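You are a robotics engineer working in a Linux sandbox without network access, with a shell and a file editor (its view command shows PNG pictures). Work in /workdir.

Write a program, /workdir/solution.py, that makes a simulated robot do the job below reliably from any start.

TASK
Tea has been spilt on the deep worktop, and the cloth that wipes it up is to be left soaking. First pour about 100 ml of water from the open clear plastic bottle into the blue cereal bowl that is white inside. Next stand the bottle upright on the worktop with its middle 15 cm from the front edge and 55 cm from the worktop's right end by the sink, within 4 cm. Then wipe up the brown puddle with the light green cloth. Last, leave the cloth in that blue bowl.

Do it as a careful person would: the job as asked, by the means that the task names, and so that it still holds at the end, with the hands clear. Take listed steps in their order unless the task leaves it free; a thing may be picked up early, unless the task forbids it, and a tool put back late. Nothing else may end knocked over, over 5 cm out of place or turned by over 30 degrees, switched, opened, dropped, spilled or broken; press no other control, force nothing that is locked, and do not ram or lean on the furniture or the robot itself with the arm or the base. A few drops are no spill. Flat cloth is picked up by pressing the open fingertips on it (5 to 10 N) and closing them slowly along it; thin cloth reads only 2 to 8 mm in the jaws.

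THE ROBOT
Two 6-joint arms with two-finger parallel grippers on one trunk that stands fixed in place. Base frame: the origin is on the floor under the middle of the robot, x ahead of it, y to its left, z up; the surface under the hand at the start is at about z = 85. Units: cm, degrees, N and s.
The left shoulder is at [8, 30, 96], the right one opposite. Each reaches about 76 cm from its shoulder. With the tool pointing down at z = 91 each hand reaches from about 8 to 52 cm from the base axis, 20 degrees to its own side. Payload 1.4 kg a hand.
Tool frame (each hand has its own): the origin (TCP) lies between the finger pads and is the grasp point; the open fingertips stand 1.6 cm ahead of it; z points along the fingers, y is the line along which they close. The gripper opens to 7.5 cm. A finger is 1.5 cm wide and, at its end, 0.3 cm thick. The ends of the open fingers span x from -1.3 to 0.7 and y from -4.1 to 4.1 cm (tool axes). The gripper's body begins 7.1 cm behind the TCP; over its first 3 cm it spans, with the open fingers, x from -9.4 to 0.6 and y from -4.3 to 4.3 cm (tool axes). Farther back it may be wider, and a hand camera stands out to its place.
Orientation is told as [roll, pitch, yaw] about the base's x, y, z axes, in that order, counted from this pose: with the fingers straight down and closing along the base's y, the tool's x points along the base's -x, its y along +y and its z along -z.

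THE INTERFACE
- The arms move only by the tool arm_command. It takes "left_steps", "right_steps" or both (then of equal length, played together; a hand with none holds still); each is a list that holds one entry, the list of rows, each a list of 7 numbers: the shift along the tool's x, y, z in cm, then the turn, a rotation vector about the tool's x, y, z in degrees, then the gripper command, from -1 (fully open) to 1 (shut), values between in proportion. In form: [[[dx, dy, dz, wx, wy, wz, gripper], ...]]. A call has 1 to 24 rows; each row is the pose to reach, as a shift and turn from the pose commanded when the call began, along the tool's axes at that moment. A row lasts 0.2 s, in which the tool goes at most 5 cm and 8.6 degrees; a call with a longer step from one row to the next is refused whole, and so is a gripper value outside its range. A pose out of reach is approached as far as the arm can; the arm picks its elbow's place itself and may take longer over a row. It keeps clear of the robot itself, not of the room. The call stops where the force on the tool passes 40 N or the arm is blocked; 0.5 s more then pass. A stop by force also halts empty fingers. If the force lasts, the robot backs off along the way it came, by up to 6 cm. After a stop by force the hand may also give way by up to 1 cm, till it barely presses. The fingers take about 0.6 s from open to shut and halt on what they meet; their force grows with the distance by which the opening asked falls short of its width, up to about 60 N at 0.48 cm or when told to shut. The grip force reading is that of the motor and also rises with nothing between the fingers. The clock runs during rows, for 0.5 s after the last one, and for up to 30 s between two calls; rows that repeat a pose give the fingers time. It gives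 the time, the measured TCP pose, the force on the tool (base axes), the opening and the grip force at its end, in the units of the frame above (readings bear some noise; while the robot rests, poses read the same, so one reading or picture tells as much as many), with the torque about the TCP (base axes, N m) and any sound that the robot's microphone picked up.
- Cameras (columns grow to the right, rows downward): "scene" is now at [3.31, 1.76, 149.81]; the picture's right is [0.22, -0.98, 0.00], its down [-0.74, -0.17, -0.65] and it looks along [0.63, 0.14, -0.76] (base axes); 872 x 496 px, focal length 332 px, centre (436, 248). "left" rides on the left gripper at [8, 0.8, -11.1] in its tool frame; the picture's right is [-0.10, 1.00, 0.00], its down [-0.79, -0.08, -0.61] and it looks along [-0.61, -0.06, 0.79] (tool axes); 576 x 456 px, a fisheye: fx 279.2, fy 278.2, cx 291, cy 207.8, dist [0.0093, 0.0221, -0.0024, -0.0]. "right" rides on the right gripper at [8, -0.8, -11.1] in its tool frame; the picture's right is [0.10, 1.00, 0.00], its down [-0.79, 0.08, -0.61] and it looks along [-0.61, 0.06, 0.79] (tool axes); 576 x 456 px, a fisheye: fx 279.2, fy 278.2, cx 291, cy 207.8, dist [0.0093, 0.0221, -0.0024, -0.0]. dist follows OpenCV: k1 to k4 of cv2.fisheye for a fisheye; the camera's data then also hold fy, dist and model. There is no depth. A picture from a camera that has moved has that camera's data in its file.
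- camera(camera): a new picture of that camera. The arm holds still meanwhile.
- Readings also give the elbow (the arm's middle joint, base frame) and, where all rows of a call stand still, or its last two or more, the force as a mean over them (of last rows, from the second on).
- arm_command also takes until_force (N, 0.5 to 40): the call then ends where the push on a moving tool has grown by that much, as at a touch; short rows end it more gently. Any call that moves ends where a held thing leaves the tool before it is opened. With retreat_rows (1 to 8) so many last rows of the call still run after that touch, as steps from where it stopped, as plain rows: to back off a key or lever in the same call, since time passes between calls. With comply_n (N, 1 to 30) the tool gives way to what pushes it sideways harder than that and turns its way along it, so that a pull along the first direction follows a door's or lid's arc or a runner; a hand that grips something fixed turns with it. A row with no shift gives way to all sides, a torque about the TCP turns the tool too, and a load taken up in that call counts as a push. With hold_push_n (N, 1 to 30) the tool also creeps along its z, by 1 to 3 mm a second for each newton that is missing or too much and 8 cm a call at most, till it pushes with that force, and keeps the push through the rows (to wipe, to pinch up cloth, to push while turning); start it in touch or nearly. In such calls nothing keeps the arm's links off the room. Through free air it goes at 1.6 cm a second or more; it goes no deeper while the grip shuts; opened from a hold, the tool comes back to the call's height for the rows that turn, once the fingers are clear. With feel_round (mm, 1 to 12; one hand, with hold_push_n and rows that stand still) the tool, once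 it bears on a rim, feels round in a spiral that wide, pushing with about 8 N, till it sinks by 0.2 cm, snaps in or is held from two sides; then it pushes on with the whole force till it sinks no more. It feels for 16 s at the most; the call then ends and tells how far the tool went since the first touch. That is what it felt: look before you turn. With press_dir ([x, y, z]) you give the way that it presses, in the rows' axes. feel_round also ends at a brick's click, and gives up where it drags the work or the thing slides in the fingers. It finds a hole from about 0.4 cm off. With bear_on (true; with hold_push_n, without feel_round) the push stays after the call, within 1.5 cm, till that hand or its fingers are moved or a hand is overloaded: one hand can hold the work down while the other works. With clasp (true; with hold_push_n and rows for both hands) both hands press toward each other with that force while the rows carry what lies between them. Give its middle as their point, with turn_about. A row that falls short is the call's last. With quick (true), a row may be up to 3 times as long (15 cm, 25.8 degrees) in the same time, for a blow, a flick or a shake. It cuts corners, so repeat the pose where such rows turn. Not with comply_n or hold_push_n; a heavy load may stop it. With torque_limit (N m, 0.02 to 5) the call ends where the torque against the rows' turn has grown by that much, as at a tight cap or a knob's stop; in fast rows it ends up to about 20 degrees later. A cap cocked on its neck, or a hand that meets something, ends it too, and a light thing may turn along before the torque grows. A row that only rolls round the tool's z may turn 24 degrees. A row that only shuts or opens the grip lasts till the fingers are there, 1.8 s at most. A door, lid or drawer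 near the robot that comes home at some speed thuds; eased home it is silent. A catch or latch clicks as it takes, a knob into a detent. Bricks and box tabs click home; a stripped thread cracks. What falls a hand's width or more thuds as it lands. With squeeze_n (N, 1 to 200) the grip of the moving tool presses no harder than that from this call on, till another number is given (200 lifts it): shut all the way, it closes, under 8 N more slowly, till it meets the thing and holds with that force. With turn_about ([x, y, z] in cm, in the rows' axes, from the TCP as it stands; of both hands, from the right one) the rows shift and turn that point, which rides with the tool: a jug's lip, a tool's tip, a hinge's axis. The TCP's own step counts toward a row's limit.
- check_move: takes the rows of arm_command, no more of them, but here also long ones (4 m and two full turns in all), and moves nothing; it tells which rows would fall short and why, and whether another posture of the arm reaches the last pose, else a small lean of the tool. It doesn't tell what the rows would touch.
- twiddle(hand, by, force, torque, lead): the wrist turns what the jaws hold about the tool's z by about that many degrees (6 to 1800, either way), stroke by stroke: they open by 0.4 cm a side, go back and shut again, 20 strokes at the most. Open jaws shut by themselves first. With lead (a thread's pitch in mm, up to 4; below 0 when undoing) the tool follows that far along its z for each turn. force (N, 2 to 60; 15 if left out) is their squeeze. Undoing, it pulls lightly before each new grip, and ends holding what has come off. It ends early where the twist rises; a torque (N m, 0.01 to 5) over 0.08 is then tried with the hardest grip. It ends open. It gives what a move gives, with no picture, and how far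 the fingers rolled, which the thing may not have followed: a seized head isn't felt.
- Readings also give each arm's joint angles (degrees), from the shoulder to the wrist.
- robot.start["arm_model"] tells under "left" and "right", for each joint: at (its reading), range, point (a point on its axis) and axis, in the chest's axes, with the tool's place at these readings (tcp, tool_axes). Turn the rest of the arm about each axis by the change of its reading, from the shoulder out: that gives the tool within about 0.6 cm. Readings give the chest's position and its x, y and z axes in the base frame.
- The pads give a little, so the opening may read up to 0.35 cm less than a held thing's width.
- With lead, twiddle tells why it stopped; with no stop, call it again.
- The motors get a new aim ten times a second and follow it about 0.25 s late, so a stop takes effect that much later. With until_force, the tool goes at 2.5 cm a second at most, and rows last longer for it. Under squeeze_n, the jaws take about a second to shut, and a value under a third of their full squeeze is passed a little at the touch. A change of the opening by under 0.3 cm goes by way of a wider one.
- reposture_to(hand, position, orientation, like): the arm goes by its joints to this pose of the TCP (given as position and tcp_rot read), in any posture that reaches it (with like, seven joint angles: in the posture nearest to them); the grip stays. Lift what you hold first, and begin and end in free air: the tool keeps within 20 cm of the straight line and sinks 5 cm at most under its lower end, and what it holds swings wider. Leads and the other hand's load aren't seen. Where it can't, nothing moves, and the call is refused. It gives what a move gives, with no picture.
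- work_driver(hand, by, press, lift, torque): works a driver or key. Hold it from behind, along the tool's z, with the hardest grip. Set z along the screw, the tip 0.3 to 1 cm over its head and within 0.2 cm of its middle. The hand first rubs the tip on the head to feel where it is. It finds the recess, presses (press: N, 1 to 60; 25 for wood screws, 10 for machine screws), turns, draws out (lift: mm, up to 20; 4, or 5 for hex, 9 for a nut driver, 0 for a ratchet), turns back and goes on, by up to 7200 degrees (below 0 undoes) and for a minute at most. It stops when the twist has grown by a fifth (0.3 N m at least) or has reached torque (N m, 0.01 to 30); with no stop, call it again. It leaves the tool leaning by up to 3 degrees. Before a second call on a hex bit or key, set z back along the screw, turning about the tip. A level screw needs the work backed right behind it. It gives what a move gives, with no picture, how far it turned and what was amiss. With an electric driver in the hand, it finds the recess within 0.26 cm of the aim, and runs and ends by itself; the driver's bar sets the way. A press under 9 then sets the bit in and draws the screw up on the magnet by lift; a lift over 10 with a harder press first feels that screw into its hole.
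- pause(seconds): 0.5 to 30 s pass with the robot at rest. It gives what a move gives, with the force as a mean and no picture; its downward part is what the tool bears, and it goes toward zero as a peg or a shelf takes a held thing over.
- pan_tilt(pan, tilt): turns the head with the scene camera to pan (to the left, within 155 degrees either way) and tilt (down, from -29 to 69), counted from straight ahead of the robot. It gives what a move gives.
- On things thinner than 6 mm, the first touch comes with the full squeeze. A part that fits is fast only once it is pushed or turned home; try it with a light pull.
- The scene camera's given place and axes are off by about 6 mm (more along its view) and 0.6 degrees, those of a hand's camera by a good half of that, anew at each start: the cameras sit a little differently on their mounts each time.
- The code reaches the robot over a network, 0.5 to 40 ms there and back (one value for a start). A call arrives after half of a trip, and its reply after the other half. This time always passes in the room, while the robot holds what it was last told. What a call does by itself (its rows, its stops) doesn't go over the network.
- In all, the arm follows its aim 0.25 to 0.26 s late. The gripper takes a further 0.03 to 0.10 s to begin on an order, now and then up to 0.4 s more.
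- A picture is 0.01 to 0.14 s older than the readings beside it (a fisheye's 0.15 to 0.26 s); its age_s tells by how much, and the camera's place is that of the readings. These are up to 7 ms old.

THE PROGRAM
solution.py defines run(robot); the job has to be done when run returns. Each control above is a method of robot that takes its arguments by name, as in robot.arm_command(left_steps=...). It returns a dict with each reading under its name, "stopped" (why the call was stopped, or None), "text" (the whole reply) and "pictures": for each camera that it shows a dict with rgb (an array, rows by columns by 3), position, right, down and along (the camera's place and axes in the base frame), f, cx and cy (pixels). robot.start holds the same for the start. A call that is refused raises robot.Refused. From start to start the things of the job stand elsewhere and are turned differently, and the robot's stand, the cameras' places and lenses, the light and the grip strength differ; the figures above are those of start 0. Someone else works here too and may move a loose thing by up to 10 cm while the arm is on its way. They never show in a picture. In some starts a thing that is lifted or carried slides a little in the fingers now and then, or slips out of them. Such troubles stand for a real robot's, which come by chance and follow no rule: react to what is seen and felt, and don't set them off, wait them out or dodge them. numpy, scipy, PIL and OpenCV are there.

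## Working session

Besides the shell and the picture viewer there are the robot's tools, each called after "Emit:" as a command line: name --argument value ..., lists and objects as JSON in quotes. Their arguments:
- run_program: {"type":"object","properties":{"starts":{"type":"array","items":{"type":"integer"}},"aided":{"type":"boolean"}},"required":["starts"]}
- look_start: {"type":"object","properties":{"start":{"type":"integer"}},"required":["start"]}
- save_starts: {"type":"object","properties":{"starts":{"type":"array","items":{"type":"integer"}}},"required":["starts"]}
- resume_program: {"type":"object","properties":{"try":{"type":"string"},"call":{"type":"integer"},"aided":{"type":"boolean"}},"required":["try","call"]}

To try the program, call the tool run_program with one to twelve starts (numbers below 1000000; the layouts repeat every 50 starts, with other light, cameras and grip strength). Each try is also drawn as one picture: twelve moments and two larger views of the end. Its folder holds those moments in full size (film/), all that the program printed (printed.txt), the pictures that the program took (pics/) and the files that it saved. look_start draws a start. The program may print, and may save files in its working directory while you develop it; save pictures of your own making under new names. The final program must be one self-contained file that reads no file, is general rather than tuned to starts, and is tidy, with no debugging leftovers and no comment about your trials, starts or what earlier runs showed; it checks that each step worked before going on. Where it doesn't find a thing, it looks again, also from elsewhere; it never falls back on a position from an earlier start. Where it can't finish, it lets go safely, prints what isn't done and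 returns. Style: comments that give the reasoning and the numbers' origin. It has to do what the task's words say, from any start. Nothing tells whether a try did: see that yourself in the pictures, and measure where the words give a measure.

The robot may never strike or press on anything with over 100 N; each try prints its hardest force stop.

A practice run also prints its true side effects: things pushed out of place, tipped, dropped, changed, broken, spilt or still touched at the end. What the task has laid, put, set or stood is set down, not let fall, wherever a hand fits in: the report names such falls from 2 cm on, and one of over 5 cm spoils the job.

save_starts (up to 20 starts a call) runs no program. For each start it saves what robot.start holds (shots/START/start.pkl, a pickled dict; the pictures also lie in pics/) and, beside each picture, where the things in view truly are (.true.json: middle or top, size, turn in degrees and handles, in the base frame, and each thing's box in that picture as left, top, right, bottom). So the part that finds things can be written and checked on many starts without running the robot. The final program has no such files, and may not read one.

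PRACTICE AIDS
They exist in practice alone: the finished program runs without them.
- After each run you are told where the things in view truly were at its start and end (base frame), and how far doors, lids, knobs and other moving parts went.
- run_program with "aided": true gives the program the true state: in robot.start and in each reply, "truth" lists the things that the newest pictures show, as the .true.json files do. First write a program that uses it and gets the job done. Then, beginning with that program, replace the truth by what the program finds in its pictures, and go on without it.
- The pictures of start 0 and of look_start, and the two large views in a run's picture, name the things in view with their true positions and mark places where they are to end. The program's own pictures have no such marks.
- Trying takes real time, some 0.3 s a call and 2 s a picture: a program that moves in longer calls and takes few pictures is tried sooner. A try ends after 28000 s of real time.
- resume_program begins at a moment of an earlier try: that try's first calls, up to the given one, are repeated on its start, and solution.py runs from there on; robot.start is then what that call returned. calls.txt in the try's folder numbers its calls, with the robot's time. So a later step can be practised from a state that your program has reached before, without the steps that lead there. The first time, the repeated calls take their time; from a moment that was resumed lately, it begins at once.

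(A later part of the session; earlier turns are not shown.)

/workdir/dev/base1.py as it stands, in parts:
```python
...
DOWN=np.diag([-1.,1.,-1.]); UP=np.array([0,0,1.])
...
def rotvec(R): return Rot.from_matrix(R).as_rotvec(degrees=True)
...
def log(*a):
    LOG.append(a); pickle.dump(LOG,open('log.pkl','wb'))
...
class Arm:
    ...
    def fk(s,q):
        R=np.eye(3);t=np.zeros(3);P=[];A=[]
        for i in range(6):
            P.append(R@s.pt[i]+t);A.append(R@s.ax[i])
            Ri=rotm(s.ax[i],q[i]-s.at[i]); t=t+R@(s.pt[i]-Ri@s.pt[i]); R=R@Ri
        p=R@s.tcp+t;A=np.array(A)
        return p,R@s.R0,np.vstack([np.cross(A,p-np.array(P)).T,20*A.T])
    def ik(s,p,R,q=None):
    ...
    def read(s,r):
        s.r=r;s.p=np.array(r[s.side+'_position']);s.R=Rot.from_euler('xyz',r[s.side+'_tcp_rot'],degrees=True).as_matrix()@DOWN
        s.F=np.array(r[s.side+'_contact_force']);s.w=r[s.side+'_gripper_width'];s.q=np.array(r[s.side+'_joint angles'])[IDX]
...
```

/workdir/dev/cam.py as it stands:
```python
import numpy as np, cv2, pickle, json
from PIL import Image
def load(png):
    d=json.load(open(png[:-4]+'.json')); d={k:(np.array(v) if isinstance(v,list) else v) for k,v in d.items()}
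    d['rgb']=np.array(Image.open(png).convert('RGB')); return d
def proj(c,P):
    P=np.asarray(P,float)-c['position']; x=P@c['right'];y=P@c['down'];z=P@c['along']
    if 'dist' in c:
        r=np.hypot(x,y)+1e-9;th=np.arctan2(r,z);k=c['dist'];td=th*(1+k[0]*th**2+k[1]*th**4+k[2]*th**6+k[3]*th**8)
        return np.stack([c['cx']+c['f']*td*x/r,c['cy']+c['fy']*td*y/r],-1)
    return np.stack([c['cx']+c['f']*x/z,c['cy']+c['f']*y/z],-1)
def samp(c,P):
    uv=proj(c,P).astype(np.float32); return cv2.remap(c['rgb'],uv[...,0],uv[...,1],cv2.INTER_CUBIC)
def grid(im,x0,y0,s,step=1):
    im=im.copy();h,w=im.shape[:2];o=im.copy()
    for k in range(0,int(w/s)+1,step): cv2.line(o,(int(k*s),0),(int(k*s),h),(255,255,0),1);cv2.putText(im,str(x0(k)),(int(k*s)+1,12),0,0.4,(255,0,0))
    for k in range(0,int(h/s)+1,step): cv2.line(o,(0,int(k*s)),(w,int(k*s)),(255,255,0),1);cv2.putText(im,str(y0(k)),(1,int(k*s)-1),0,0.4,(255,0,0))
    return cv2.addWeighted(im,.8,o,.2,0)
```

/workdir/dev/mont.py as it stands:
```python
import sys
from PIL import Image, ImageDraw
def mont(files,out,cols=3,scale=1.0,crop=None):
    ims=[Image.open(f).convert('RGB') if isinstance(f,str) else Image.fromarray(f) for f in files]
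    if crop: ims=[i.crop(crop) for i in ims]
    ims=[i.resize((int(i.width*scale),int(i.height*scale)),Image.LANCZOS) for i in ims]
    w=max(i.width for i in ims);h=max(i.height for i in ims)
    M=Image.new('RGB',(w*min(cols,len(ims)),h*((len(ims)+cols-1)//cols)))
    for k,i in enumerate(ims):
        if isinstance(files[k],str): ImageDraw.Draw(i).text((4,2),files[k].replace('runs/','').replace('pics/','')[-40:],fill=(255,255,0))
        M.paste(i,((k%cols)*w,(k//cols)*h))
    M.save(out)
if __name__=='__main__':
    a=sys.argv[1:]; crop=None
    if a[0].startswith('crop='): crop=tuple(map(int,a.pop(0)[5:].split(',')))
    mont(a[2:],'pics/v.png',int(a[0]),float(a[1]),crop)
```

```bash
cd /workdir; ls runs; cat runs/00[67]*/printed.txt
```

```text
003_start3
004_start0
005_start0
006_start0
006_start3
[62.8 14.9 86.2] [62.8 14.9 86.3] 28
t=7.5 l p [39.69 29.98 95.97] err [ 0.01  0.03 -0.59] [0.01 1.   0.  ] F [-4.2  0.  -3.5] w 7.49 0.1  2s
unreachable [61.8 14.9 93.3] 1.0109543701497545
t=9.8 l p [61.06 15.24 94.29] err [-0.74  0.34  0.99] [-0.57 -1.5   0.39] F [-2.6  0.   1.2] w 7.49 0.0  4s
unreachable [62.  14.9 91.9] 0.5648283437100468
unreachable [62.2 14.9 90.5] 0.19443208495510308
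t=11.5 l p [63.04 14.73 87.88] err [ 0.24 -0.17  1.58] [-0.33 -1.57 -0.06] F [0.6 0.  2.5] w 7.49 0.0  6s
t=12.8 l p [62.99 14.83 87.37] err [ 0.19 -0.07  1.07] [-0.15 -0.89  0.04] F [ 3.8 -1.9  9.5] w 7.49 0.0  10s
    light green cloth {'centre': [63.2, 14.8, 86.0], 'top_z': 88.1, 'lies_open': 0.3}
t=17.6 l p [63.43 14.78 87.36] err [ 0.63 -0.12  1.06] [-0.21 -1.81  0.03] F [-4.   0.8  7.1] w 1.57 46.1  41s
    light green cloth {'centre': [63.7, 14.9, 86.5], 'top_z': 89.8, 'lies_open': 0.2}
t=19.7 l p [61.73 15.06 89.22] err [-0.07  0.16 -1.08] [ 0.46  1.02 -0.12] F [-0.3  0.7 -1.1] w 1.57 44.8  24s
    light green cloth {'centre': [61.9, 15.3, 87.6], 'top_z': 91.1, 'lies_open': 0.18}
unreachable [56.13 14.57 89.77] 0.16937766183506123
unreachable [53.3 14.4 89.5] 0.29050931623337045
t=20.9 l p [54.15 14.42 89.78] err [0.85 0.02 0.28] [-0.71 -3.13  0.4 ] F [-4.1  2.5  0.8] w 1.54 44.0  13s
t=22.4 l p [53.59 14.46 87.69] err [0.29 0.06 1.19] [-0.18 -1.52  0.6 ] F [-8.9  3.2  6.2] w 1.54 44.0  13s
    light green cloth {'centre': [53.3, 14.8, 86.6], 'top_z': 90.0, 'lies_open': 0.2}
t=25.0 l p [44.96 13.84 87.64] err [ 3.66 -0.56  1.14] [-1.78 -7.73  0.8 ] F [ 7.2 -0.9  7.6] w 1.54 43.7  18s
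    light green cloth {'centre': [45.3, 14.1, 86.6], 'top_z': 89.6, 'lies_open': 0.2}
t=26.7 l p [41.55 22.27 90.07] err [ 0.25 -0.13 -0.43] [0.34 0.1  0.49] F [ 0.4 -1.7 -0.3] w 1.54 44.5  13s
    light green cloth {'centre': [41.2, 22.3, 88.3], 'top_z': 92.2, 'lies_open': 0.17}
t=29.1 l p [ 53.15  22.51 112.83] err [-0.15  0.11 -1.67] [0.96 2.63 0.72] F [-3.2 -0.3 -5.3] w 1.54 43.4  21s
    light green cloth {'centre': [53.9, 22.0, 111.4], 'top_z': 117.5, 'lies_open': 0.14}
[72.8  9.9 86.2] [68.01 11.34 86.3 ] 42
t=9.2 l p [39.72 30.34 96.13] err [-0.18  0.04 -0.46] [-0.   0.9  0.1] F [-3.2  1.3 -2.5] w 7.49 0.2  5s
unreachable [67.01 11.34 93.3 ] 0.5477832595054711
t=12.3 l p [66.89 11.35 94.36] err [-0.12  0.01  1.06] [-1.04 -1.99  0.34] F [-6.5  2.5  0.1] w 7.49 0.1  5s
unreachable [67.21 11.34 91.9 ] 0.2089359832856235
t=13.8 l p [66.27 11.82 87.94] err [-1.74  0.48  1.64] [ 0.84  3.61 -0.05] F [ 5.1 -2.   8.9] w 7.49 0.1  3s
t=15.1 l p [66.66 11.56 87.54] err [-1.35  0.22  1.24] [ 0.54  2.55 -0.45] F [ 3.5 -1.3 14. ] w 7.49 0.0  7s
    light green cloth {'centre': [72.8, 9.9, 86.2], 'top_z': 88.2, 'lies_open': 0.31}
t=20.5 l p [66.99 11.49 87.52] err [-1.02  0.15  1.22] [ 0.27  1.69 -0.25] F [ 3.2 -0.7 12.5] w 0.0 38.9  22s
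    light green cloth {'centre': [72.8, 9.9, 86.2], 'top_z': 88.2, 'lies_open': 0.31}
t=22.7 l p [66.74 11.6  88.92] err [-0.27  0.26 -1.38] [ 0.33  1.36 -0.02] F [-2.3  0.3 -2.9] w 0.0 38.8  9s
    light green cloth {'centre': [72.8, 9.9, 86.2], 'top_z': 88.2, 'lies_open': 0.31}
t=23.8 l p [63.62  9.62 90.53] err [0.32 0.22 1.03] [-0.61 -1.48  0.42] F [-19.9   6.8  -0.8] w 0.0 38.6  2s
t=25.2 l p [60.8  10.44 85.85] err [-2.5   1.04 -0.65] [2.1  6.15 0.22] F [ 8.  -2.1 10.1] w 0.0 38.0  3s
    light green cloth {'centre': [72.8, 9.9, 86.2], 'top_z': 88.2, 'lies_open': 0.31}
t=27.7 l p [53.42  9.31 87.2 ] err [ 2.12 -0.09  0.7 ] [-0.74 -3.98  0.64] F [ 9.6 -2.1  5.5] w 0.0 38.5  4s
    light green cloth {'centre': [72.8, 9.9, 86.2], 'top_z': 88.2, 'lies_open': 0.31}
t=29.5 l p [51.43 17.22 90.26] err [ 0.13 -0.18 -0.24] [-0.04  0.12  0.22] F [ 1.8 -0.8 -1.4] w 0.0 37.8  3s
    light green cloth {'centre': [72.8, 9.9, 86.2], 'top_z': 88.2, 'lies_open': 0.31}
t=31.8 l p [ 63.31  17.32 115.51] err [ 0.01 -0.08  1.01] [-0.09 -1.67  0.05] F [-7.4  1.6 -3.7] w 0.0 38.6  3s
    light green cloth {'centre': [72.8, 9.9, 86.2], 'top_z': 88.2, 'lies_open': 0.31}
```

```bash
cd /workdir; cat > dev/show.py <<'E'
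import sys,glob;sys.path.insert(0,'/workdir/dev')
from mont import *
from cam import *
def tile(f,centre=(57,10,87),half=24,size=(432,342)):
    c=load(f); im=Image.fromarray(c['rgb'])
    if 'scene' in f:
        u,v=proj(c,centre); s=c['f']*half/np.linalg.norm(np.array(centre)-c['position'])
        im=im.crop((int(u-s),int(v-s*.79),int(u+s),int(v+s*.79)))
    else: im=im.rotate(180)
    im=im.resize(size,Image.LANCZOS); ImageDraw.Draw(im).text((3,2),f.split('/')[-3][-9:]+' '+f.split('/')[-1][:-4],fill=(255,255,0)); return np.array(im)
if __name__=='__main__':
    # show.py x,y half cols files...
    xy=[float(a) for a in sys.argv[1].split(',')]; cols=int(sys.argv[3]); w=min(1728//cols,576)
    mont([tile(f,(xy+[87])[:3],float(sys.argv[2]),(w,int(w*.79))) for f in sys.argv[4:]],'/workdir/pics/v.png',cols)
E
python3 dev/show.py 55,14 22 4 $(ls runs/006_start0/pics/*.png | tail -n +8) $(ls runs/006_start3/pics/*.png | tail -n +9 | head -3)
```

```text
(no output)
```

View /workdir/pics/v.png

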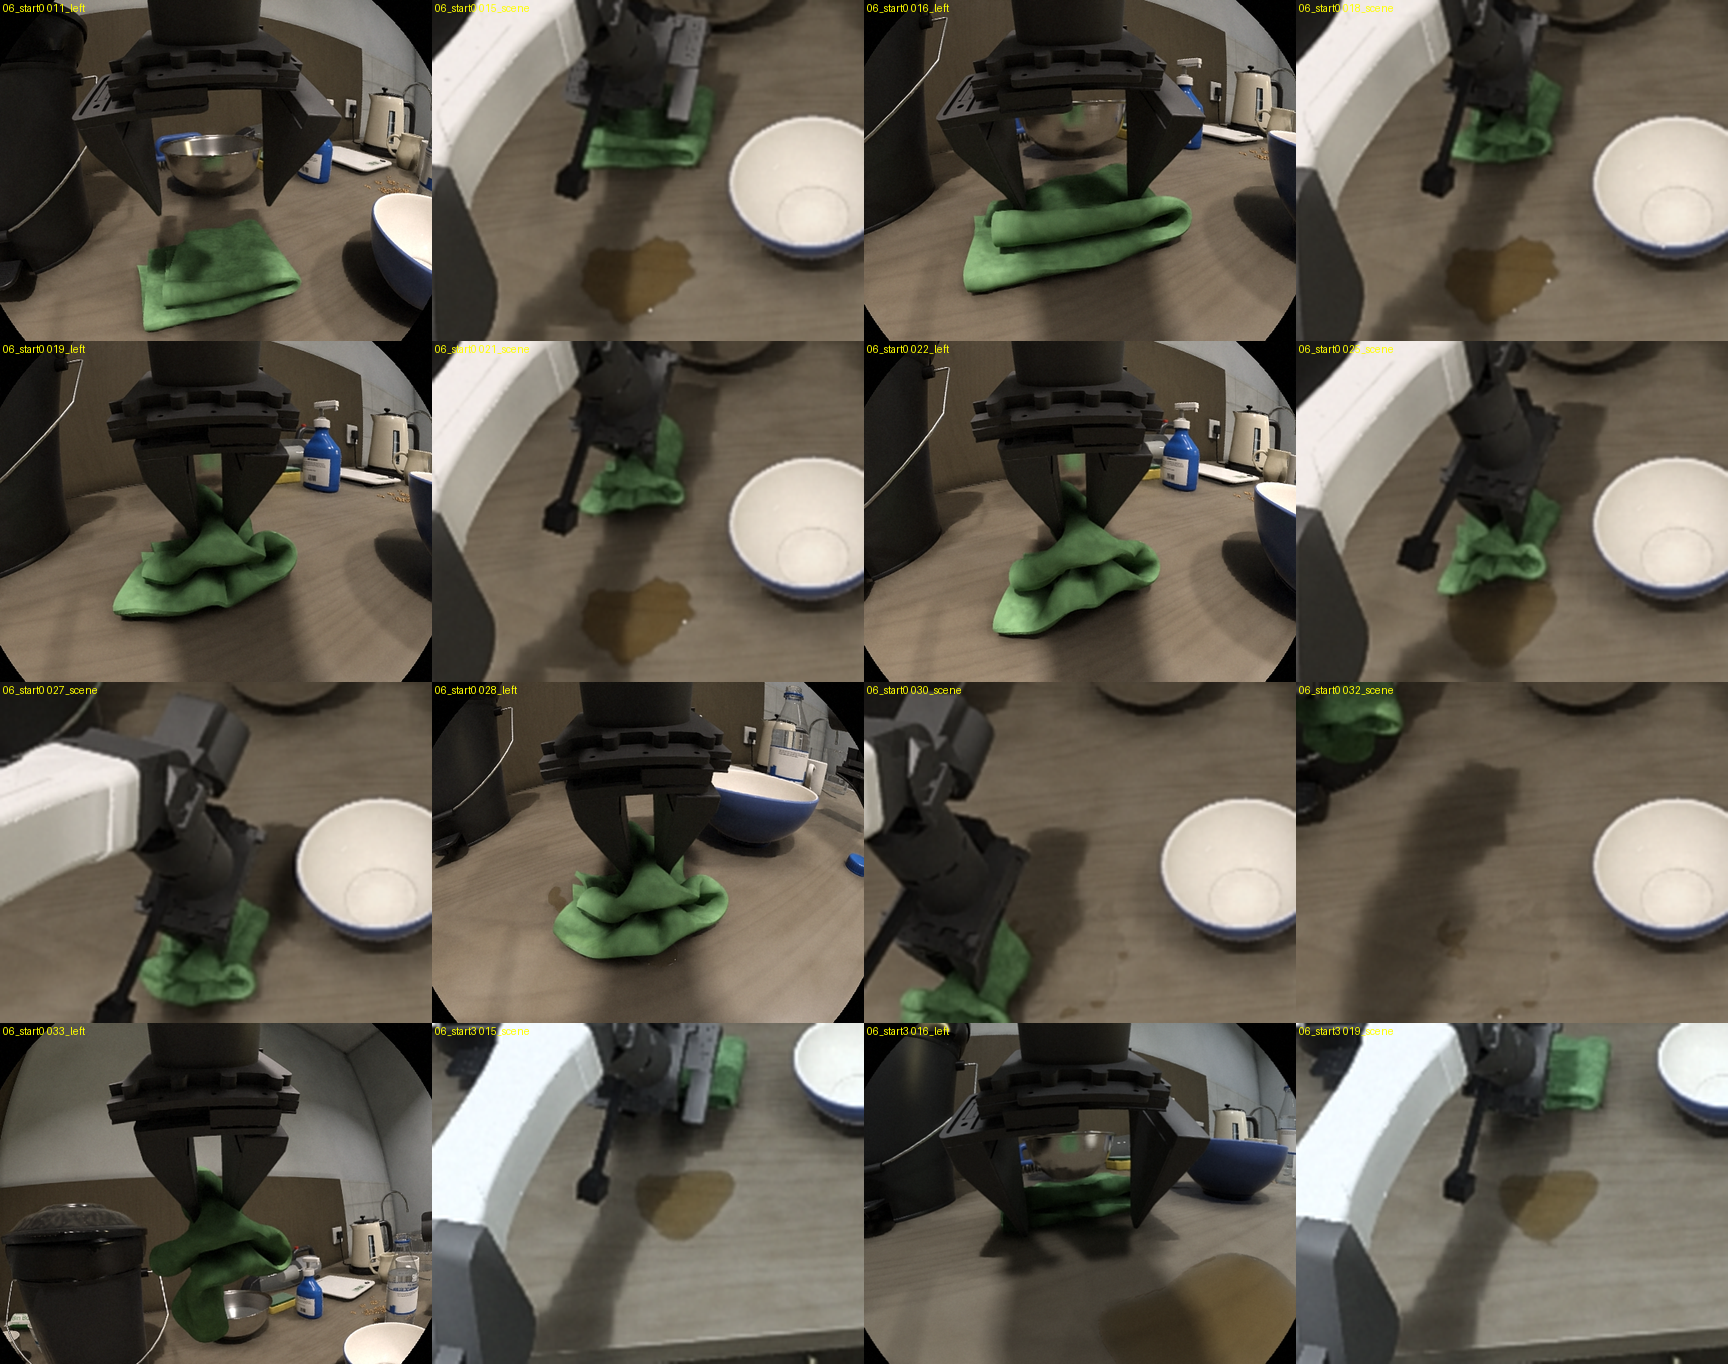

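```bash
cd /workdir; ls -l --time-style=full-iso runs/006_start*/{log.pkl,film.png,pics/000_scene.png,pics/030_scene.png} | awk '{print $7,$9}'; python3 - <<'E'
import sys;sys.path.insert(0,'dev')
from base1 import *
class Rb: pass
for st in (0,3):
    rb=Rb(); rb.start=pickle.load(open(f'shots/{st}/start.pkl','rb')); L=Arm(rb,'left')
    for e in pickle.load(open(f'runs/006_start{st}/log.pkl','rb')):
        if e[0]!='move': continue
        _,side,cp,cR,gp,gR,gF,r,dt=e; L.read(r)
        qc,err=L.ik(cp,cR); p,R,J=L.fk(L.q)
        tau=J[:3].T@L.F/100+J[3:].T@np.array(r['left_ft_torque'])/20
        print(st,'fkerr',np.round(np.linalg.norm(p-L.p),2),'q3',L.q[2],'q-qc',L.q-qc,'tau',tau)
E
```

```text
00:00:00.000000000 runs/006_start0/film.png
22:39:32.082542059 runs/006_start0/log.pkl
00:00:00.000000000 runs/006_start0/pics/000_scene.png
00:00:00.000000000 runs/006_start0/pics/030_scene.png
00:00:00.000000000 runs/006_start3/film.png
22:37:58.974520388 runs/006_start3/log.pkl
00:00:00.000000000 runs/006_start3/pics/000_scene.png
0 fkerr 0.04 q3 78.4 q-qc [-0.01  1.05  0.08 -0.02  0.   -0.1 ] tau [ 0.02  1.06  1.67  0.79  0.   -0.02]
0 fkerr 0.02 q3 17.3 q-qc [-0.16  0.83 -4.6   2.52 -0.03  0.36] tau [ 0.34 -0.61 -0.04  0.49 -0.15  0.09]
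0 fkerr 0.03 q3 28.0 q-qc [ 0.11 -1.34 -0.44  0.19  0.1   0.01] tau [-0.09 -1.38 -0.84 -0.24  0.03 -0.01]
0 fkerr 0.04 q3 26.8 q-qc [ 0.01 -3.05 -3.35 -1.93  0.1   0.11] tau [ 0.52 -5.71 -3.82 -1.64 -0.14  0.03]
0 fkerr 0.03 q3 25.2 q-qc [ 0.01 -2.17 -4.89 -2.19  0.2   0.01] tau [ 0.14 -3.74 -1.6   0.34  0.04 -0.02]
0 fkerr 0.05 q3 21.7 q-qc [-0.06  1.48 -0.67  0.3   0.08 -0.23] tau [-0.32  0.58  0.36  0.12  0.1  -0.06]
0 fkerr 0.05 q3 18.0 q-qc [-0.25 -0.37 -0.07 -0.14  0.4   0.2 ] tau [-0.61 -0.19  0.48  1.05  0.17 -0.01]
0 fkerr 0.05 q3 31.2 q-qc [-0.15 -3.1  -0.87  0.19  0.3   0.41] tau [-0.16 -2.3   0.29  2.22  0.07  0.  ]
0 fkerr 0.04 q3 88.3 q-qc [-0.76 -1.38 -3.16 -5.04  1.31 -0.15] tau [-0.8  -3.69 -4.25 -1.93  0.38 -0.08]
0 fkerr 0.06 q3 92.2 q-qc [ 0.22  0.97 -0.44 -0.46  0.4   0.63] tau [ 0.38 -0.01 -0.23 -0.26 -0.18  0.25]
0 fkerr 0.04 q3 77.7 q-qc [ 0.36  0.75  1.08  0.91  1.26 -0.02] tau [0.28 1.95 2.56 1.52 0.02 0.07]
3 fkerr 0.07 q3 78.5 q-qc [-0.08  0.49  0.39 -0.09  0.    0.01] tau [-0.43  0.75  1.24  0.61  0.21 -0.08]
3 fkerr 0.01 q3 19.7 q-qc [-0.04 -0.21 -1.51 -0.1  -0.09  0.48] tau [-0.34 -0.01  0.76  1.33  0.05  0.04]
3 fkerr 0.07 q3 26.2 q-qc [-0.05 -1.24 -2.99  8.03 -0.2   0.1 ] tau [ 0.27 -5.65 -3.99 -1.98 -0.06  0.02]
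3 fkerr 0.06 q3 28.6 q-qc [ 0.05 -4.84 -2.6  -0.04 -0.4  -0.21] tau [ 0.31 -8.63 -5.56 -2.17 -0.26 -0.03]
3 fkerr 0.06 q3 29.1 q-qc [ 0.05 -4.95 -2.07 -1.46 -0.2  -0.01] tau [-0.11 -7.78 -5.05 -2.01  0.01 -0.05]
3 fkerr 0.04 q3 29.5 q-qc [-0.14  0.29  1.89 -0.76 -0.1  -0.02] tau [ 0.23  1.88  1.43  0.78 -0.05  0.02]
3 fkerr 0.05 q3 22.0 q-qc [-0.27 -2.04  2.2  -1.71 -0.    0.1 ] tau [ 0.15  1.78  3.75  4.9  -0.12  0.06]
3 fkerr 0.04 q3 35.1 q-qc [-0.17 -2.62 -0.98  3.91 -0.    0.09] tau [-0.45 -6.32 -4.85 -2.46  0.14  0.  ]
3 fkerr 0.05 q3 90.2 q-qc [-0.55 -0.74 -2.74 -6.23  0.97 -0.59] tau [-0.92 -3.58 -4.86 -2.7   0.31 -0.12]
3 fkerr 0.04 q3 95.0 q-qc [ 0.23  0.56 -0.35 -0.11  0.18  0.38] tau [ 0.06  0.41 -0.21 -0.41  0.03  0.04]
3 fkerr 0.03 q3 24.5 q-qc [ 0.12 -0.24 -0.91 -0.46  0.24 -0.13] tau [ 0.05  0.52  1.35  1.76 -0.05 -0.04]
```

```bash
cd /workdir; cat > dev/vis1.py <<'E'
TOP=85.0
def unit(v):
    v=np.asarray(v,float); return v/np.linalg.norm(v,axis=-1,keepdims=True)
class View:
    def __init__(s,pic):
        s.pos=np.array(pic['position'],float)
        s.axes=Rot.from_matrix(np.column_stack([pic['right'],pic['down'],pic['along']])).as_matrix()
        s.f=np.array([pic['f'],pic.get('fy',pic['f'])]); s.c=np.array([pic['cx'],pic['cy']])-0.5; s.dist=pic.get('dist')
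        s.rgb=cv2.GaussianBlur(np.asarray(pic['rgb'],np.float32),(0,0),0.6)
        r,g,b=np.moveaxis(s.rgb,2,0)
        s.blue=np.clip((b-r)/(b+r+30)/0.35,0,1)
        s.light=np.log(np.minimum(np.minimum(r,g),b)+10)
    def pixels(s,P):
        v=(np.asarray(P)-s.pos)@s.axes
        if s.dist is None: return s.c+s.f*v[...,:2]/np.maximum(v[...,2:],1e-3)
        r=np.hypot(v[...,0],v[...,1])+1e-9; t=np.arctan2(r,v[...,2]); t2=t*t;k=s.dist
        return s.c+s.f*v[...,:2]*(t*(1+t2*(k[0]+t2*(k[1]+t2*(k[2]+t2*k[3]))))/r)[...,None]
    def rays(s,uv):
        m=(np.asarray(uv,float)-s.c)/s.f
        if s.dist is not None:
            m=cv2.fisheye.undistortPoints(m.reshape(-1,1,2),np.eye(3),np.asarray(s.dist,float)).reshape(m.shape)
        return unit(np.concatenate([m,np.ones_like(m[...,:1])],-1)@s.axes.T)
    def on_plane(s,uv,z=TOP):
        d=s.rays(uv); return s.pos+d*((z-s.pos[2])/d[...,2:])
    def sample(s,img,P):
        return pick(img,s.pixels(P))
    def cm_per_px(s,p): return np.linalg.norm(p-s.pos)/s.f[0]
def pick(img,uv):
    flat=uv.reshape(-1,uv.shape[-2],2).astype(np.float32)
    out=cv2.remap(img,flat,None,cv2.INTER_LINEAR,borderMode=cv2.BORDER_REPLICATE)
    return out.reshape(uv.shape[:-1]+img.shape[2:])
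def search(score,mean,sigma,n=200,rounds=7):
    rng=np.random.default_rng(0); best=np.array(mean,float); mean=best.copy(); cov=np.diag(np.square(sigma))
    for k in range(rounds):
        X=rng.multivariate_normal(mean,cov,n); X[0]=best
        v=score(X); o=np.argsort(-v)[:n//10]; best=X[o[0]]; top=v[o[0]]
        mean=X[o].mean(0); cov=0.9*np.cov(X[o].T)+0.15*cov
    return best,top
def mesh(*axes): return np.stack(np.meshgrid(*axes,indexing='ij'),-1).reshape(-1,len(axes))
def lift(xy,z): 
    xy=np.asarray(xy,float)[...,:2]; return np.concatenate([xy,np.full_like(xy[...,:1],z)],-1)
BR=3.2; LAB0,LAB1=6.0,11.1; RING_Z,RING_R=19.6,1.5
def bottle_probe(v,foot,axis):
    to=v.pos-foot; to=to-axis*(to*axis).sum(-1,keepdims=True); d=np.linalg.norm(to,axis=-1,keepdims=True)
    f=to/d; side=np.cross(axis,f); half=np.arccos(np.minimum(BR/d,1))
    def at(z,turn,r=BR):
        z,turn,r=(a.ravel() for a in np.broadcast_arrays(z,turn,r))
        t=half*turn
        return v.pixels(foot[:,None]+z[:,None]*axis[:,None]+(r*np.cos(t))[...,None]*f[:,None]+(r*np.sin(t))[...,None]*side[:,None])
    return at
def scene_bottle_parts(v,xy,ring_z=RING_Z):
    foot=lift(xy,TOP); at=bottle_probe(v,foot,np.broadcast_to(UP,foot.shape)); arc=np.linspace(-.7,.7,7)
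    b=lambda *a:pick(v.blue,at(*a)).mean(1); l=lambda *a:pick(v.light,at(*a))
    ring=b(ring_z,arc*1.6,RING_R)-np.maximum(b(ring_z-0.5,arc*1.6,RING_R+.8),b(ring_z,arc*2.5,0.4))
    band=b(LAB0+.2,arc)-b(LAB0-1,arc)
    white=l(9.6,arc)
    label=np.clip((white-l(LAB0-1,arc))/0.5,-1,1).mean(1)-b(12.6,arc)*0.5
    return ring,band,label
def scene_bottle_score(v,xy):
    return np.prod([np.clip(p,0.02,1) for p in scene_bottle_parts(v,xy)],0)**(1/3)
def find_bottle(v):
    cand=v.on_plane(np.argwhere(v.blue>0.4)[:,::-1],TOP+RING_Z)[:,:2]
    cand=cand[(cand[:,0]>25)&(cand[:,0]<95)&(abs(cand[:,1]+15)<50)]
    cand=np.unique(np.round(cand/1.5),axis=0)*1.5
    X=np.unique(np.round((cand[:,None]+mesh(*[np.arange(-2,2.1,.5)]*2)).reshape(-1,2)*2),axis=0)/2
    sc=scene_bottle_score(v,X); x0=X[sc.argmax()]
    x,top=search(lambda X:scene_bottle_score(v,X),x0,[.3,.3],60,4)
    return x,top,sc[np.linalg.norm(X-x,axis=1)>3].max()
RIM_R,RIM_Z=7.4,6.8
def circle(c,r,z,ang):
    return lift(np.asarray(c)[...,None,:2]+np.asarray(r)[...,None,None]*np.column_stack([np.cos(ang),np.sin(ang)]),z)
def find_bowl(v):
    ang=np.linspace(0,2*np.pi,24,endpoint=False)
    X=mesh(np.arange(30,90,1.),np.arange(-40,35,1.))
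    l=lambda X,r,a=ang:v.sample(v.light,circle(X,r,TOP+RIM_Z,a))
    s=np.clip((np.minimum(l(X,RIM_R-1),l(X,RIM_R-3.5))-l(X,RIM_R+1))/0.5,-1,1).mean(1)
    x=X[s.argmax()]
    fine=np.linspace(0,2*np.pi,72,endpoint=False);e=v.cm_per_px(lift(x,TOP+RIM_Z))
    y,top=search(lambda Y:np.tanh(l(Y,Y[:,2]-e,fine)-l(Y,Y[:,2]+e,fine)).mean(1),[*x,RIM_R],[.4,.4,.1],100,8)
    return y,s.max(),s[np.linalg.norm(X-x,axis=1)>8].max()
def label_score(v,foot,axis,e,parts=False):
    at=bottle_probe(v,foot,axis); arc=np.linspace(-.8,.8,11)
    b=lambda *a:pick(v.blue,at(*a)); l=lambda *a:pick(v.light,at(*a))
    low=(b(LAB0+min(e,.22),arc)-b(LAB0-e,arc)).mean(1)
    line=at(LAB1-.08,arc)
    high=(0.5*np.tanh(2*(l(LAB1-.17-e,arc)-pick(v.light,line)))+0.5*(pick(v.blue,line)-b(LAB1-.17-e,arc))).mean(1)
    z=np.linspace(LAB0+.3,LAB1-.3,9)
    sides=[np.tanh(np.linalg.norm(np.log((pick(v.rgb,at(z,t,BR-e))+15)/(pick(v.rgb,at(z,t,BR+e))+15)),axis=-1)).mean(1) for t in (-1,1)]
    if parts: return low,high,*sides
    return (low+high+0.5*(sides[0]+sides[1]))/3
def hand_bottle(v,xy):
    mid=lift(xy,TOP+8.5); f=unit(lift(mid-v.pos,0)); side=np.cross(UP,f); d=np.linalg.norm(mid-v.pos)
    def pose(X):
        m=v.pos+(mid-v.pos+X[:,:1]*side+X[:,1:2]*UP)*(1+X[:,2:3]/d); a=unit(UP+X[:,3:4]*side+X[:,4:5]*f)
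        return m-8.5*a,a
    X=mesh(np.arange(-4,4.1,.4),np.arange(-2.4,2.5,.2),np.arange(-3,3.1,1.5),[-.04,.04],[0])
    s=label_score(v,*pose(X),0.3); e=1.5*v.cm_per_px(mid)
    x,top=search(lambda X:label_score(v,*pose(X),e)-(X[:,3:]**2).sum(1),X[s.argmax()],[.25,.1,.7,.03,.03],200,10)
    foot,a=pose(x[None])
    return foot[0],a[0],top
E
cat > dev/t_scene.py <<'E'
import sys,json;sys.path.insert(0,'dev')
exec(open('dev/base1.py').read()+open('dev/vis1.py').read())
E=[]
for i in range(38):
    s=pickle.load(open(f'shots/{i}/start.pkl','rb')); t={x['name']:x for x in json.load(open(f'shots/{i}/pics/000_scene.true.json'))['things']}
    t0=time.time();v=View(s['pictures']['scene']); b,top,sec=find_bottle(v); t1=time.time(); w,wt,ws=find_bowl(v); t2=time.time()
    eb=b-t['water bottle']['centre'][:2]; ew=w[:2]-t['cereal bowl']['centre'][:2]
    print(i,'bot',eb,round(top,2),round(sec,2),np.ravel(scene_bottle_parts(v,b[None])),'bowl',ew,round(w[2],2),round(wt,2),round(ws,2),f'{t1-t0:.2f} {t2-t1:.2f}')
E
python3 dev/t_scene.py
```

```text
0 bot [-0.88 -0.83] 0.4 0.17 [0.33 0.21 0.98] bowl [-1.28 -0.69] 7.51 1.0 0.59 0.03 0.02
1 bot [-0.56 -0.1 ] 0.28 0.16 [0.23 0.39 0.26] bowl [-0.83  0.05] 7.38 1.0 0.54 0.02 0.02
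2 bot [-0.18 -0.61] 0.31 0.17 [0.33 0.11 0.78] bowl [-0.61 -0.41] 7.49 1.0 0.57 0.02 0.02
3 bot [-2.09 23.88] 0.34 0.16 [0.24 0.17 0.99] bowl [-0.04  0.62] 7.61 1.0 0.58 0.02 0.02
4 bot [ 0.55 -0.41] 0.49 0.16 [0.53 0.24 0.9 ] bowl [0.51 0.13] 7.6 1.0 0.59 0.02 0.02
5 bot [-0.11 -0.21] 0.44 0.18 [0.46 0.2  0.95] bowl [-0.31 -0.08] 7.42 1.0 0.56 0.02 0.02
6 bot [ 1.18 -0.02] 0.41 0.17 [0.36 0.25 0.79] bowl [0.64 0.14] 7.47 1.0 0.58 0.02 0.02
7 bot [-0.15 -0.64] 0.55 0.17 [0.47 0.42 0.84] bowl [-0.64 -0.76] 7.34 1.0 0.57 0.02 0.02
8 bot [ 1.32 -0.78] 0.38 0.16 [0.41 0.16 0.83] bowl [ 1.06 -0.77] 7.47 1.0 0.59 0.02 0.02
9 bot [ 1.36 -0.78] 0.66 0.21 [0.53 0.58 0.91] bowl [ 0.51 -0.47] 7.59 1.0 0.54 0.02 0.02
10 bot [ 3.06 -0.99] 0.35 0.17 [0.41 0.61 0.17] bowl [ 2.04 -0.05] 7.68 1.0 0.62 0.02 0.02
11 bot [-0.55  0.37] 0.43 0.17 [0.45 0.2  0.89] bowl [-0.87  0.47] 7.46 1.0 0.59 0.02 0.02
12 bot [ 0.51 -0.76] 0.42 0.16 [0.19 0.44 0.92] bowl [-0.25 -0.62] 7.52 1.0 0.61 0.02 0.02
13 bot [ 0.25 -1.32] 0.4 0.17 [0.53 0.25 0.47] bowl [ 0.02 -0.89] 7.57 1.0 0.52 0.03 0.02
14 bot [-31.29  22.78] 0.17 0.16 [0.28 0.   0.82] bowl [ 0.01 -0.57] 7.53 1.0 0.59 0.02 0.02
15 bot [-0.11 -0.58] 0.5 0.17 [0.54 0.25 0.95] bowl [-0.59 -0.41] 7.42 1.0 0.61 0.02 0.02
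16 bot [ 0.54 -0.6 ] 0.26 0.18 [0.23 0.08 0.9 ] bowl [-0.16 -0.19] 7.48 1.0 0.57 0.02 0.02
17 bot [-0.27  0.58] 0.33 0.18 [0.27 0.15 0.86] bowl [-0.06  0.38] 7.43 1.0 0.52 0.02 0.02
18 bot [0.11 0.33] 0.59 0.17 [0.55 0.46 0.81] bowl [-0.25  0.31] 7.43 1.0 0.58 0.02 0.02
19 bot [ 0.95 -0.63] 0.41 0.17 [0.41 0.18 0.96] bowl [ 0.74 -0.25] 7.63 1.0 0.55 0.02 0.02
20 bot [0.16 0.39] 0.38 0.18 [0.24 0.28 0.83] bowl [-0.13  0.83] 7.56 1.0 0.6 0.02 0.02
21 bot [ 1.31 -0.19] 0.53 0.18 [0.52 0.31 0.91] bowl [1.01 0.05] 7.47 1.0 0.6 0.02 0.02
22 bot [-0.79  1.62] 0.24 0.18 [0.08 0.25 0.72] bowl [-0.43  0.43] 7.31 1.0 0.54 0.02 0.02
23 bot [ 1.78 -0.58] 0.45 0.17 [0.21 0.5  0.87] bowl [ 1.04 -0.25] 7.56 1.0 0.55 0.02 0.02
24 bot [-0.7   0.65] 0.56 0.2 [0.42 0.44 0.95] bowl [-1.03  0.44] 7.33 1.0 0.58 0.02 0.02
25 bot [ 0.21 -0.7 ] 0.45 0.28 [0.35 0.27 0.96] bowl [-0.01 -0.4 ] 7.53 1.0 0.54 0.02 0.02
26 bot [22.67 38.5 ] 0.19 0.17 [0.36 0.   0.9 ] bowl [0.25 1.04] 7.5 1.0 0.55 0.02 0.02
27 bot [-0.2  -0.69] 0.48 0.18 [0.49 0.24 0.9 ] bowl [-0.27 -0.65] 7.42 1.0 0.59 0.02 0.02
28 bot [ 1.07 -0.72] 0.43 0.17 [0.4  0.21 0.98] bowl [ 0.66 -0.78] 7.5 1.0 0.53 0.02 0.02
29 bot [-1.22 -0.93] 0.54 0.17 [0.38 0.46 0.88] bowl [-1.4  -1.05] 7.41 1.0 0.58 0.02 0.02
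30 bot [1.26 0.43] 0.54 0.18 [0.36 0.5  0.89] bowl [0.92 0.61] 7.55 1.0 0.59 0.02 0.02
31 bot [2.02 0.05] 0.67 0.18 [0.46 0.71 0.91] bowl [1.11 0.63] 7.67 1.0 0.52 0.02 0.02
32 bot [ 0.09 -0.99] 0.42 0.18 [0.35 0.22 0.96] bowl [-0.35 -0.7 ] 7.51 1.0 0.6 0.02 0.02
33 bot [-0.96  0.31] 0.3 0.17 [0.28 0.1  0.92] bowl [-1.29  0.24] 7.4 1.0 0.56 0.02 0.02
34 bot [0.67 0.44] 0.51 0.16 [0.58 0.24 0.97] bowl [0.26 0.42] 7.44 1.0 0.58 0.02 0.02
35 bot [-0.68  0.98] 0.34 0.18 [0.34 0.12 0.91] bowl [-0.96  0.89] 7.41 1.0 0.56 0.02 0.02
36 bot [-0.1   0.03] 0.61 0.18 [0.41 0.58 0.95] bowl [-0.39  0.16] 7.46 1.0 0.51 0.02 0.02
37 bot [ 2.06 -1.27] 0.48 0.17 [0.45 0.25 0.96] bowl [ 1.68 -0.87] 7.52 1.0 0.55 0.02 0.02
```

```bash
cd /workdir; cat > dev/t_avg.py <<'E'
import sys,json;sys.path.insert(0,'dev')
exec(open('dev/base1.py').read()+open('dev/vis1.py').read())
from PIL import Image
zs=np.arange(0,22,.1);PB=[];PL=[];PR=[];tiles=[]
for i in range(38):
    s=pickle.load(open(f'shots/{i}/start.pkl','rb')); t={x['name']:x for x in json.load(open(f'shots/{i}/pics/000_scene.true.json'))['things']}
    v=View(s['pictures']['scene']); w,wt,ws=find_bowl(v); ew=w[:2]-t['cereal bowl']['centre'][:2]
    b=np.array(t['water bottle']['centre'][:2])+ew*.97
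    m=lift(b,TOP+10.5); f=unit(m-v.pos); r=unit(np.cross(f,UP)); u=np.cross(r,f)
    U,Z=np.meshgrid(np.arange(-5.3,5.3,.08),np.arange(11,-11,-.08)); tiles.append(pick(s['pictures']['scene']['rgb'],v.pixels(m+U[...,None]*r+Z[...,None]*u)))
    if i in (1,3,10,14,26,13): continue
    at=bottle_probe(v,lift(b[None],TOP),UP[None]); arc=np.linspace(-.6,.6,7)
    PB.append(pick(v.blue,at(zs[:,None],arc)).reshape(len(zs),-1).mean(1)); PL.append(pick(v.light,at(zs[:,None],arc)).reshape(len(zs),-1).mean(1)); PR.append(pick(v.blue,at(zs[:,None],arc,1.5)).reshape(len(zs),-1).mean(1))
for k in list(range(52,70,2))+list(range(104,120,2))+list(range(190,208,2)): print(round(zs[k],1),np.array([np.median(PB,0)[k],np.median(PL,0)[k],np.median(PR,0)[k]]))
from mont import mont
mont(tiles,'pics/v.png',13)
E
python3 dev/t_avg.py
```

```text
5.2 [0.   4.71 0.28]
5.4 [0.   4.72 0.21]
5.6 [0.   4.73 0.16]
5.8 [0.03 4.73 0.11]
6.0 [0.07 4.71 0.05]
6.2 [0.14 4.65 0.02]
6.4 [0.19 4.67 0.  ]
6.6 [0.22 4.71 0.  ]
6.8 [0.24 4.81 0.  ]
10.4 [0.   5.18 0.  ]
10.6 [0.   5.18 0.  ]
10.8 [0.01 5.11 0.  ]
11.0 [0.02 5.01 0.  ]
11.2 [0.03 4.94 0.  ]
11.4 [0.02 4.93 0.  ]
11.6 [0.02 4.94 0.  ]
11.8 [0.01 4.98 0.  ]
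19.0 [0.   4.86 0.  ]
19.2 [0.   4.82 0.04]
19.4 [0.   4.78 0.15]
19.6 [0.   4.78 0.34]
19.8 [0.   4.78 0.47]
20.0 [0.   4.81 0.45]
20.2 [0.   4.84 0.37]
20.4 [0.01 4.82 0.25]
20.6 [0.02 4.85 0.14]
```

View /workdir/pics/v.png

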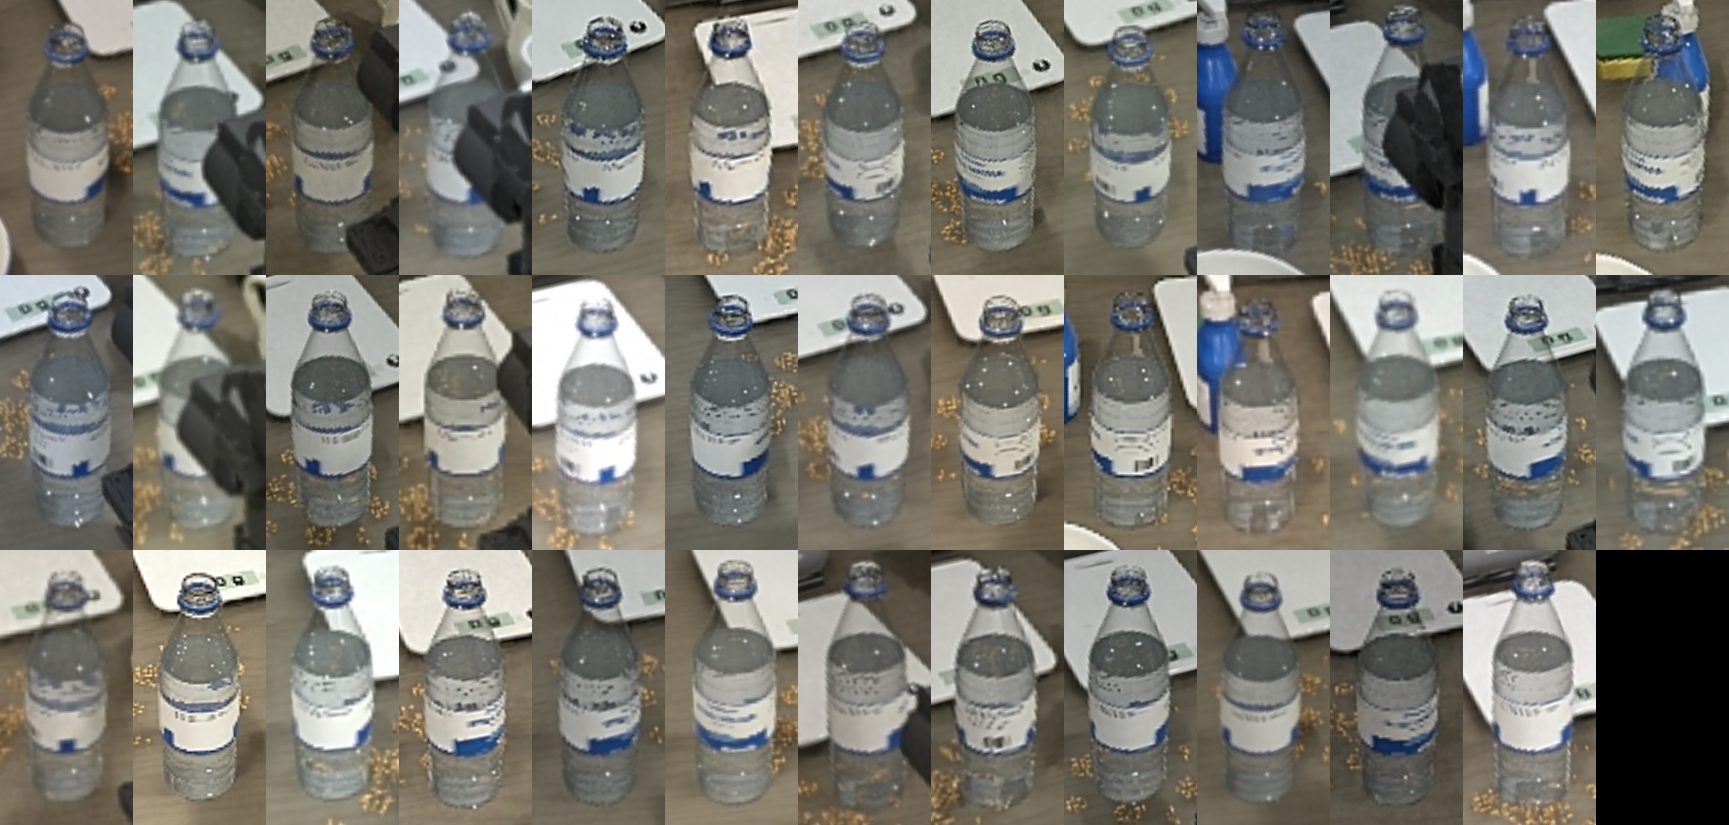

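```bash
cd /workdir; cat > dev/t_fing.py <<'E'
import sys,json,glob;sys.path.insert(0,'dev')
exec(open('dev/base1.py').read()+open('dev/vis1.py').read())
from mont import mont
from cam import load,grid
tiles=[]
for side in ('right','left'):
  ims=[]
  for i in range(38):
    s=pickle.load(open(f'shots/{i}/start.pkl','rb')); v=View(s['pictures'][side])
    p=np.array(s[side+'_position']);R=Rot.from_euler('xyz',s[side+'_tcp_rot'],degrees=True).as_matrix()@DOWN
    if i<5: print(side,R.T@(v.pos-p),v.f,v.c,rotvec(R.T@v.axes),s[side+'_gripper_width'])
    Y,Z=np.meshgrid(np.arange(-7,7,1/30),np.arange(3,-5,-1/30))
    ims.append(pick(s['pictures'][side]['rgb'],v.pixels(p+np.stack([0*Y+.5,Y,Z],-1)@R.T)))
  tiles+=[grid(x,lambda k:k-7,lambda k:3-k,30) for x in [np.median(ims,0).astype(np.uint8)]+ims[:7]]
mont(tiles,'pics/v.png',4)
for run,cam in (('005_start0','right'),('006_start0','left'),('006_start3','scene')):
    o=[]
    for f in sorted(glob.glob(f'runs/{run}/pics/*{cam}.png')):
        v=View(load(f)); uv=v.pixels(lift(mesh(np.arange(42,75,1.),np.arange(-60,50,1.)),TOP)); uv=uv[(abs(uv-v.c)<.9*v.c).all(1)]
        if len(uv)<10: continue
        c=pick(v.rgb,uv); o.append((round(float(np.median(np.log((c[:,2]+1)/(c[:,0]+1)))),2),int(np.median(c[:,1]))))
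    print(run,cam,o)
E
python3 dev/t_fing.py
```

```text
right [  8.01  -0.74 -11.14] [279.2 278.2] [290.5 207.3] [-30.54 -27.75  81.12] 7.49
right [  7.99  -0.78 -11.21] [279.2 278.2] [290.5 207.3] [-30.55 -27.75  81.04] 7.49
right [  8.08  -0.78 -11.2 ] [279.2 278.2] [290.5 207.3] [-30.56 -27.76  81.11] 7.5
right [  8.04  -0.74 -11.19] [279.2 278.2] [290.5 207.3] [-30.62 -27.81  81.08] 7.49
right [  8.05  -0.84 -11.13] [279.2 278.2] [290.5 207.3] [-30.56 -27.71  81.2 ] 7.51
left [  8.15   0.8  -11.08] [279.2 278.2] [290.5 207.3] [-28.38 -31.35  91.87] 7.49
left [  8.19   0.82 -11.05] [279.2 278.2] [290.5 207.3] [-28.37 -31.41  91.74] 7.49
left [  7.91   0.7  -11.08] [279.2 278.2] [290.5 207.3] [-28.39 -31.38  91.71] 7.5
left [  8.13   0.68 -11.04] [279.2 278.2] [290.5 207.3] [-28.51 -31.46  91.77] 7.49
left [  8.05   0.9  -11.07] [279.2 278.2] [290.5 207.3] [-28.49 -31.36  91.88] 7.51
005_start0 right [(-0.09, 67), (-0.12, 43), (-0.12, 45), (-0.1, 93), (-0.1, 37), (-0.1, 29), (-0.11, 29), (-0.13, 29), (-0.14, 25), (-0.13, 29), (-0.14, 29), (-0.13, 32), (-0.13, 34), (-0.14, 34), (0.54, 48), (-0.16, 103), (-0.19, 103), (-0.21, 112)]
006_start0 left [(-0.16, 51), (-0.31, 103), (-0.29, 102), (-0.3, 108), (-0.29, 118), (-0.23, 105), (-0.27, 113)]
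006_start3 scene [(-0.13, 114), (-0.13, 113), (-0.13, 115), (-0.12, 116), (-0.13, 113), (-0.12, 115), (-0.12, 115), (-0.12, 115), (-0.12, 114), (-0.08, 117), (-0.12, 115), (-0.14, 114)]
```

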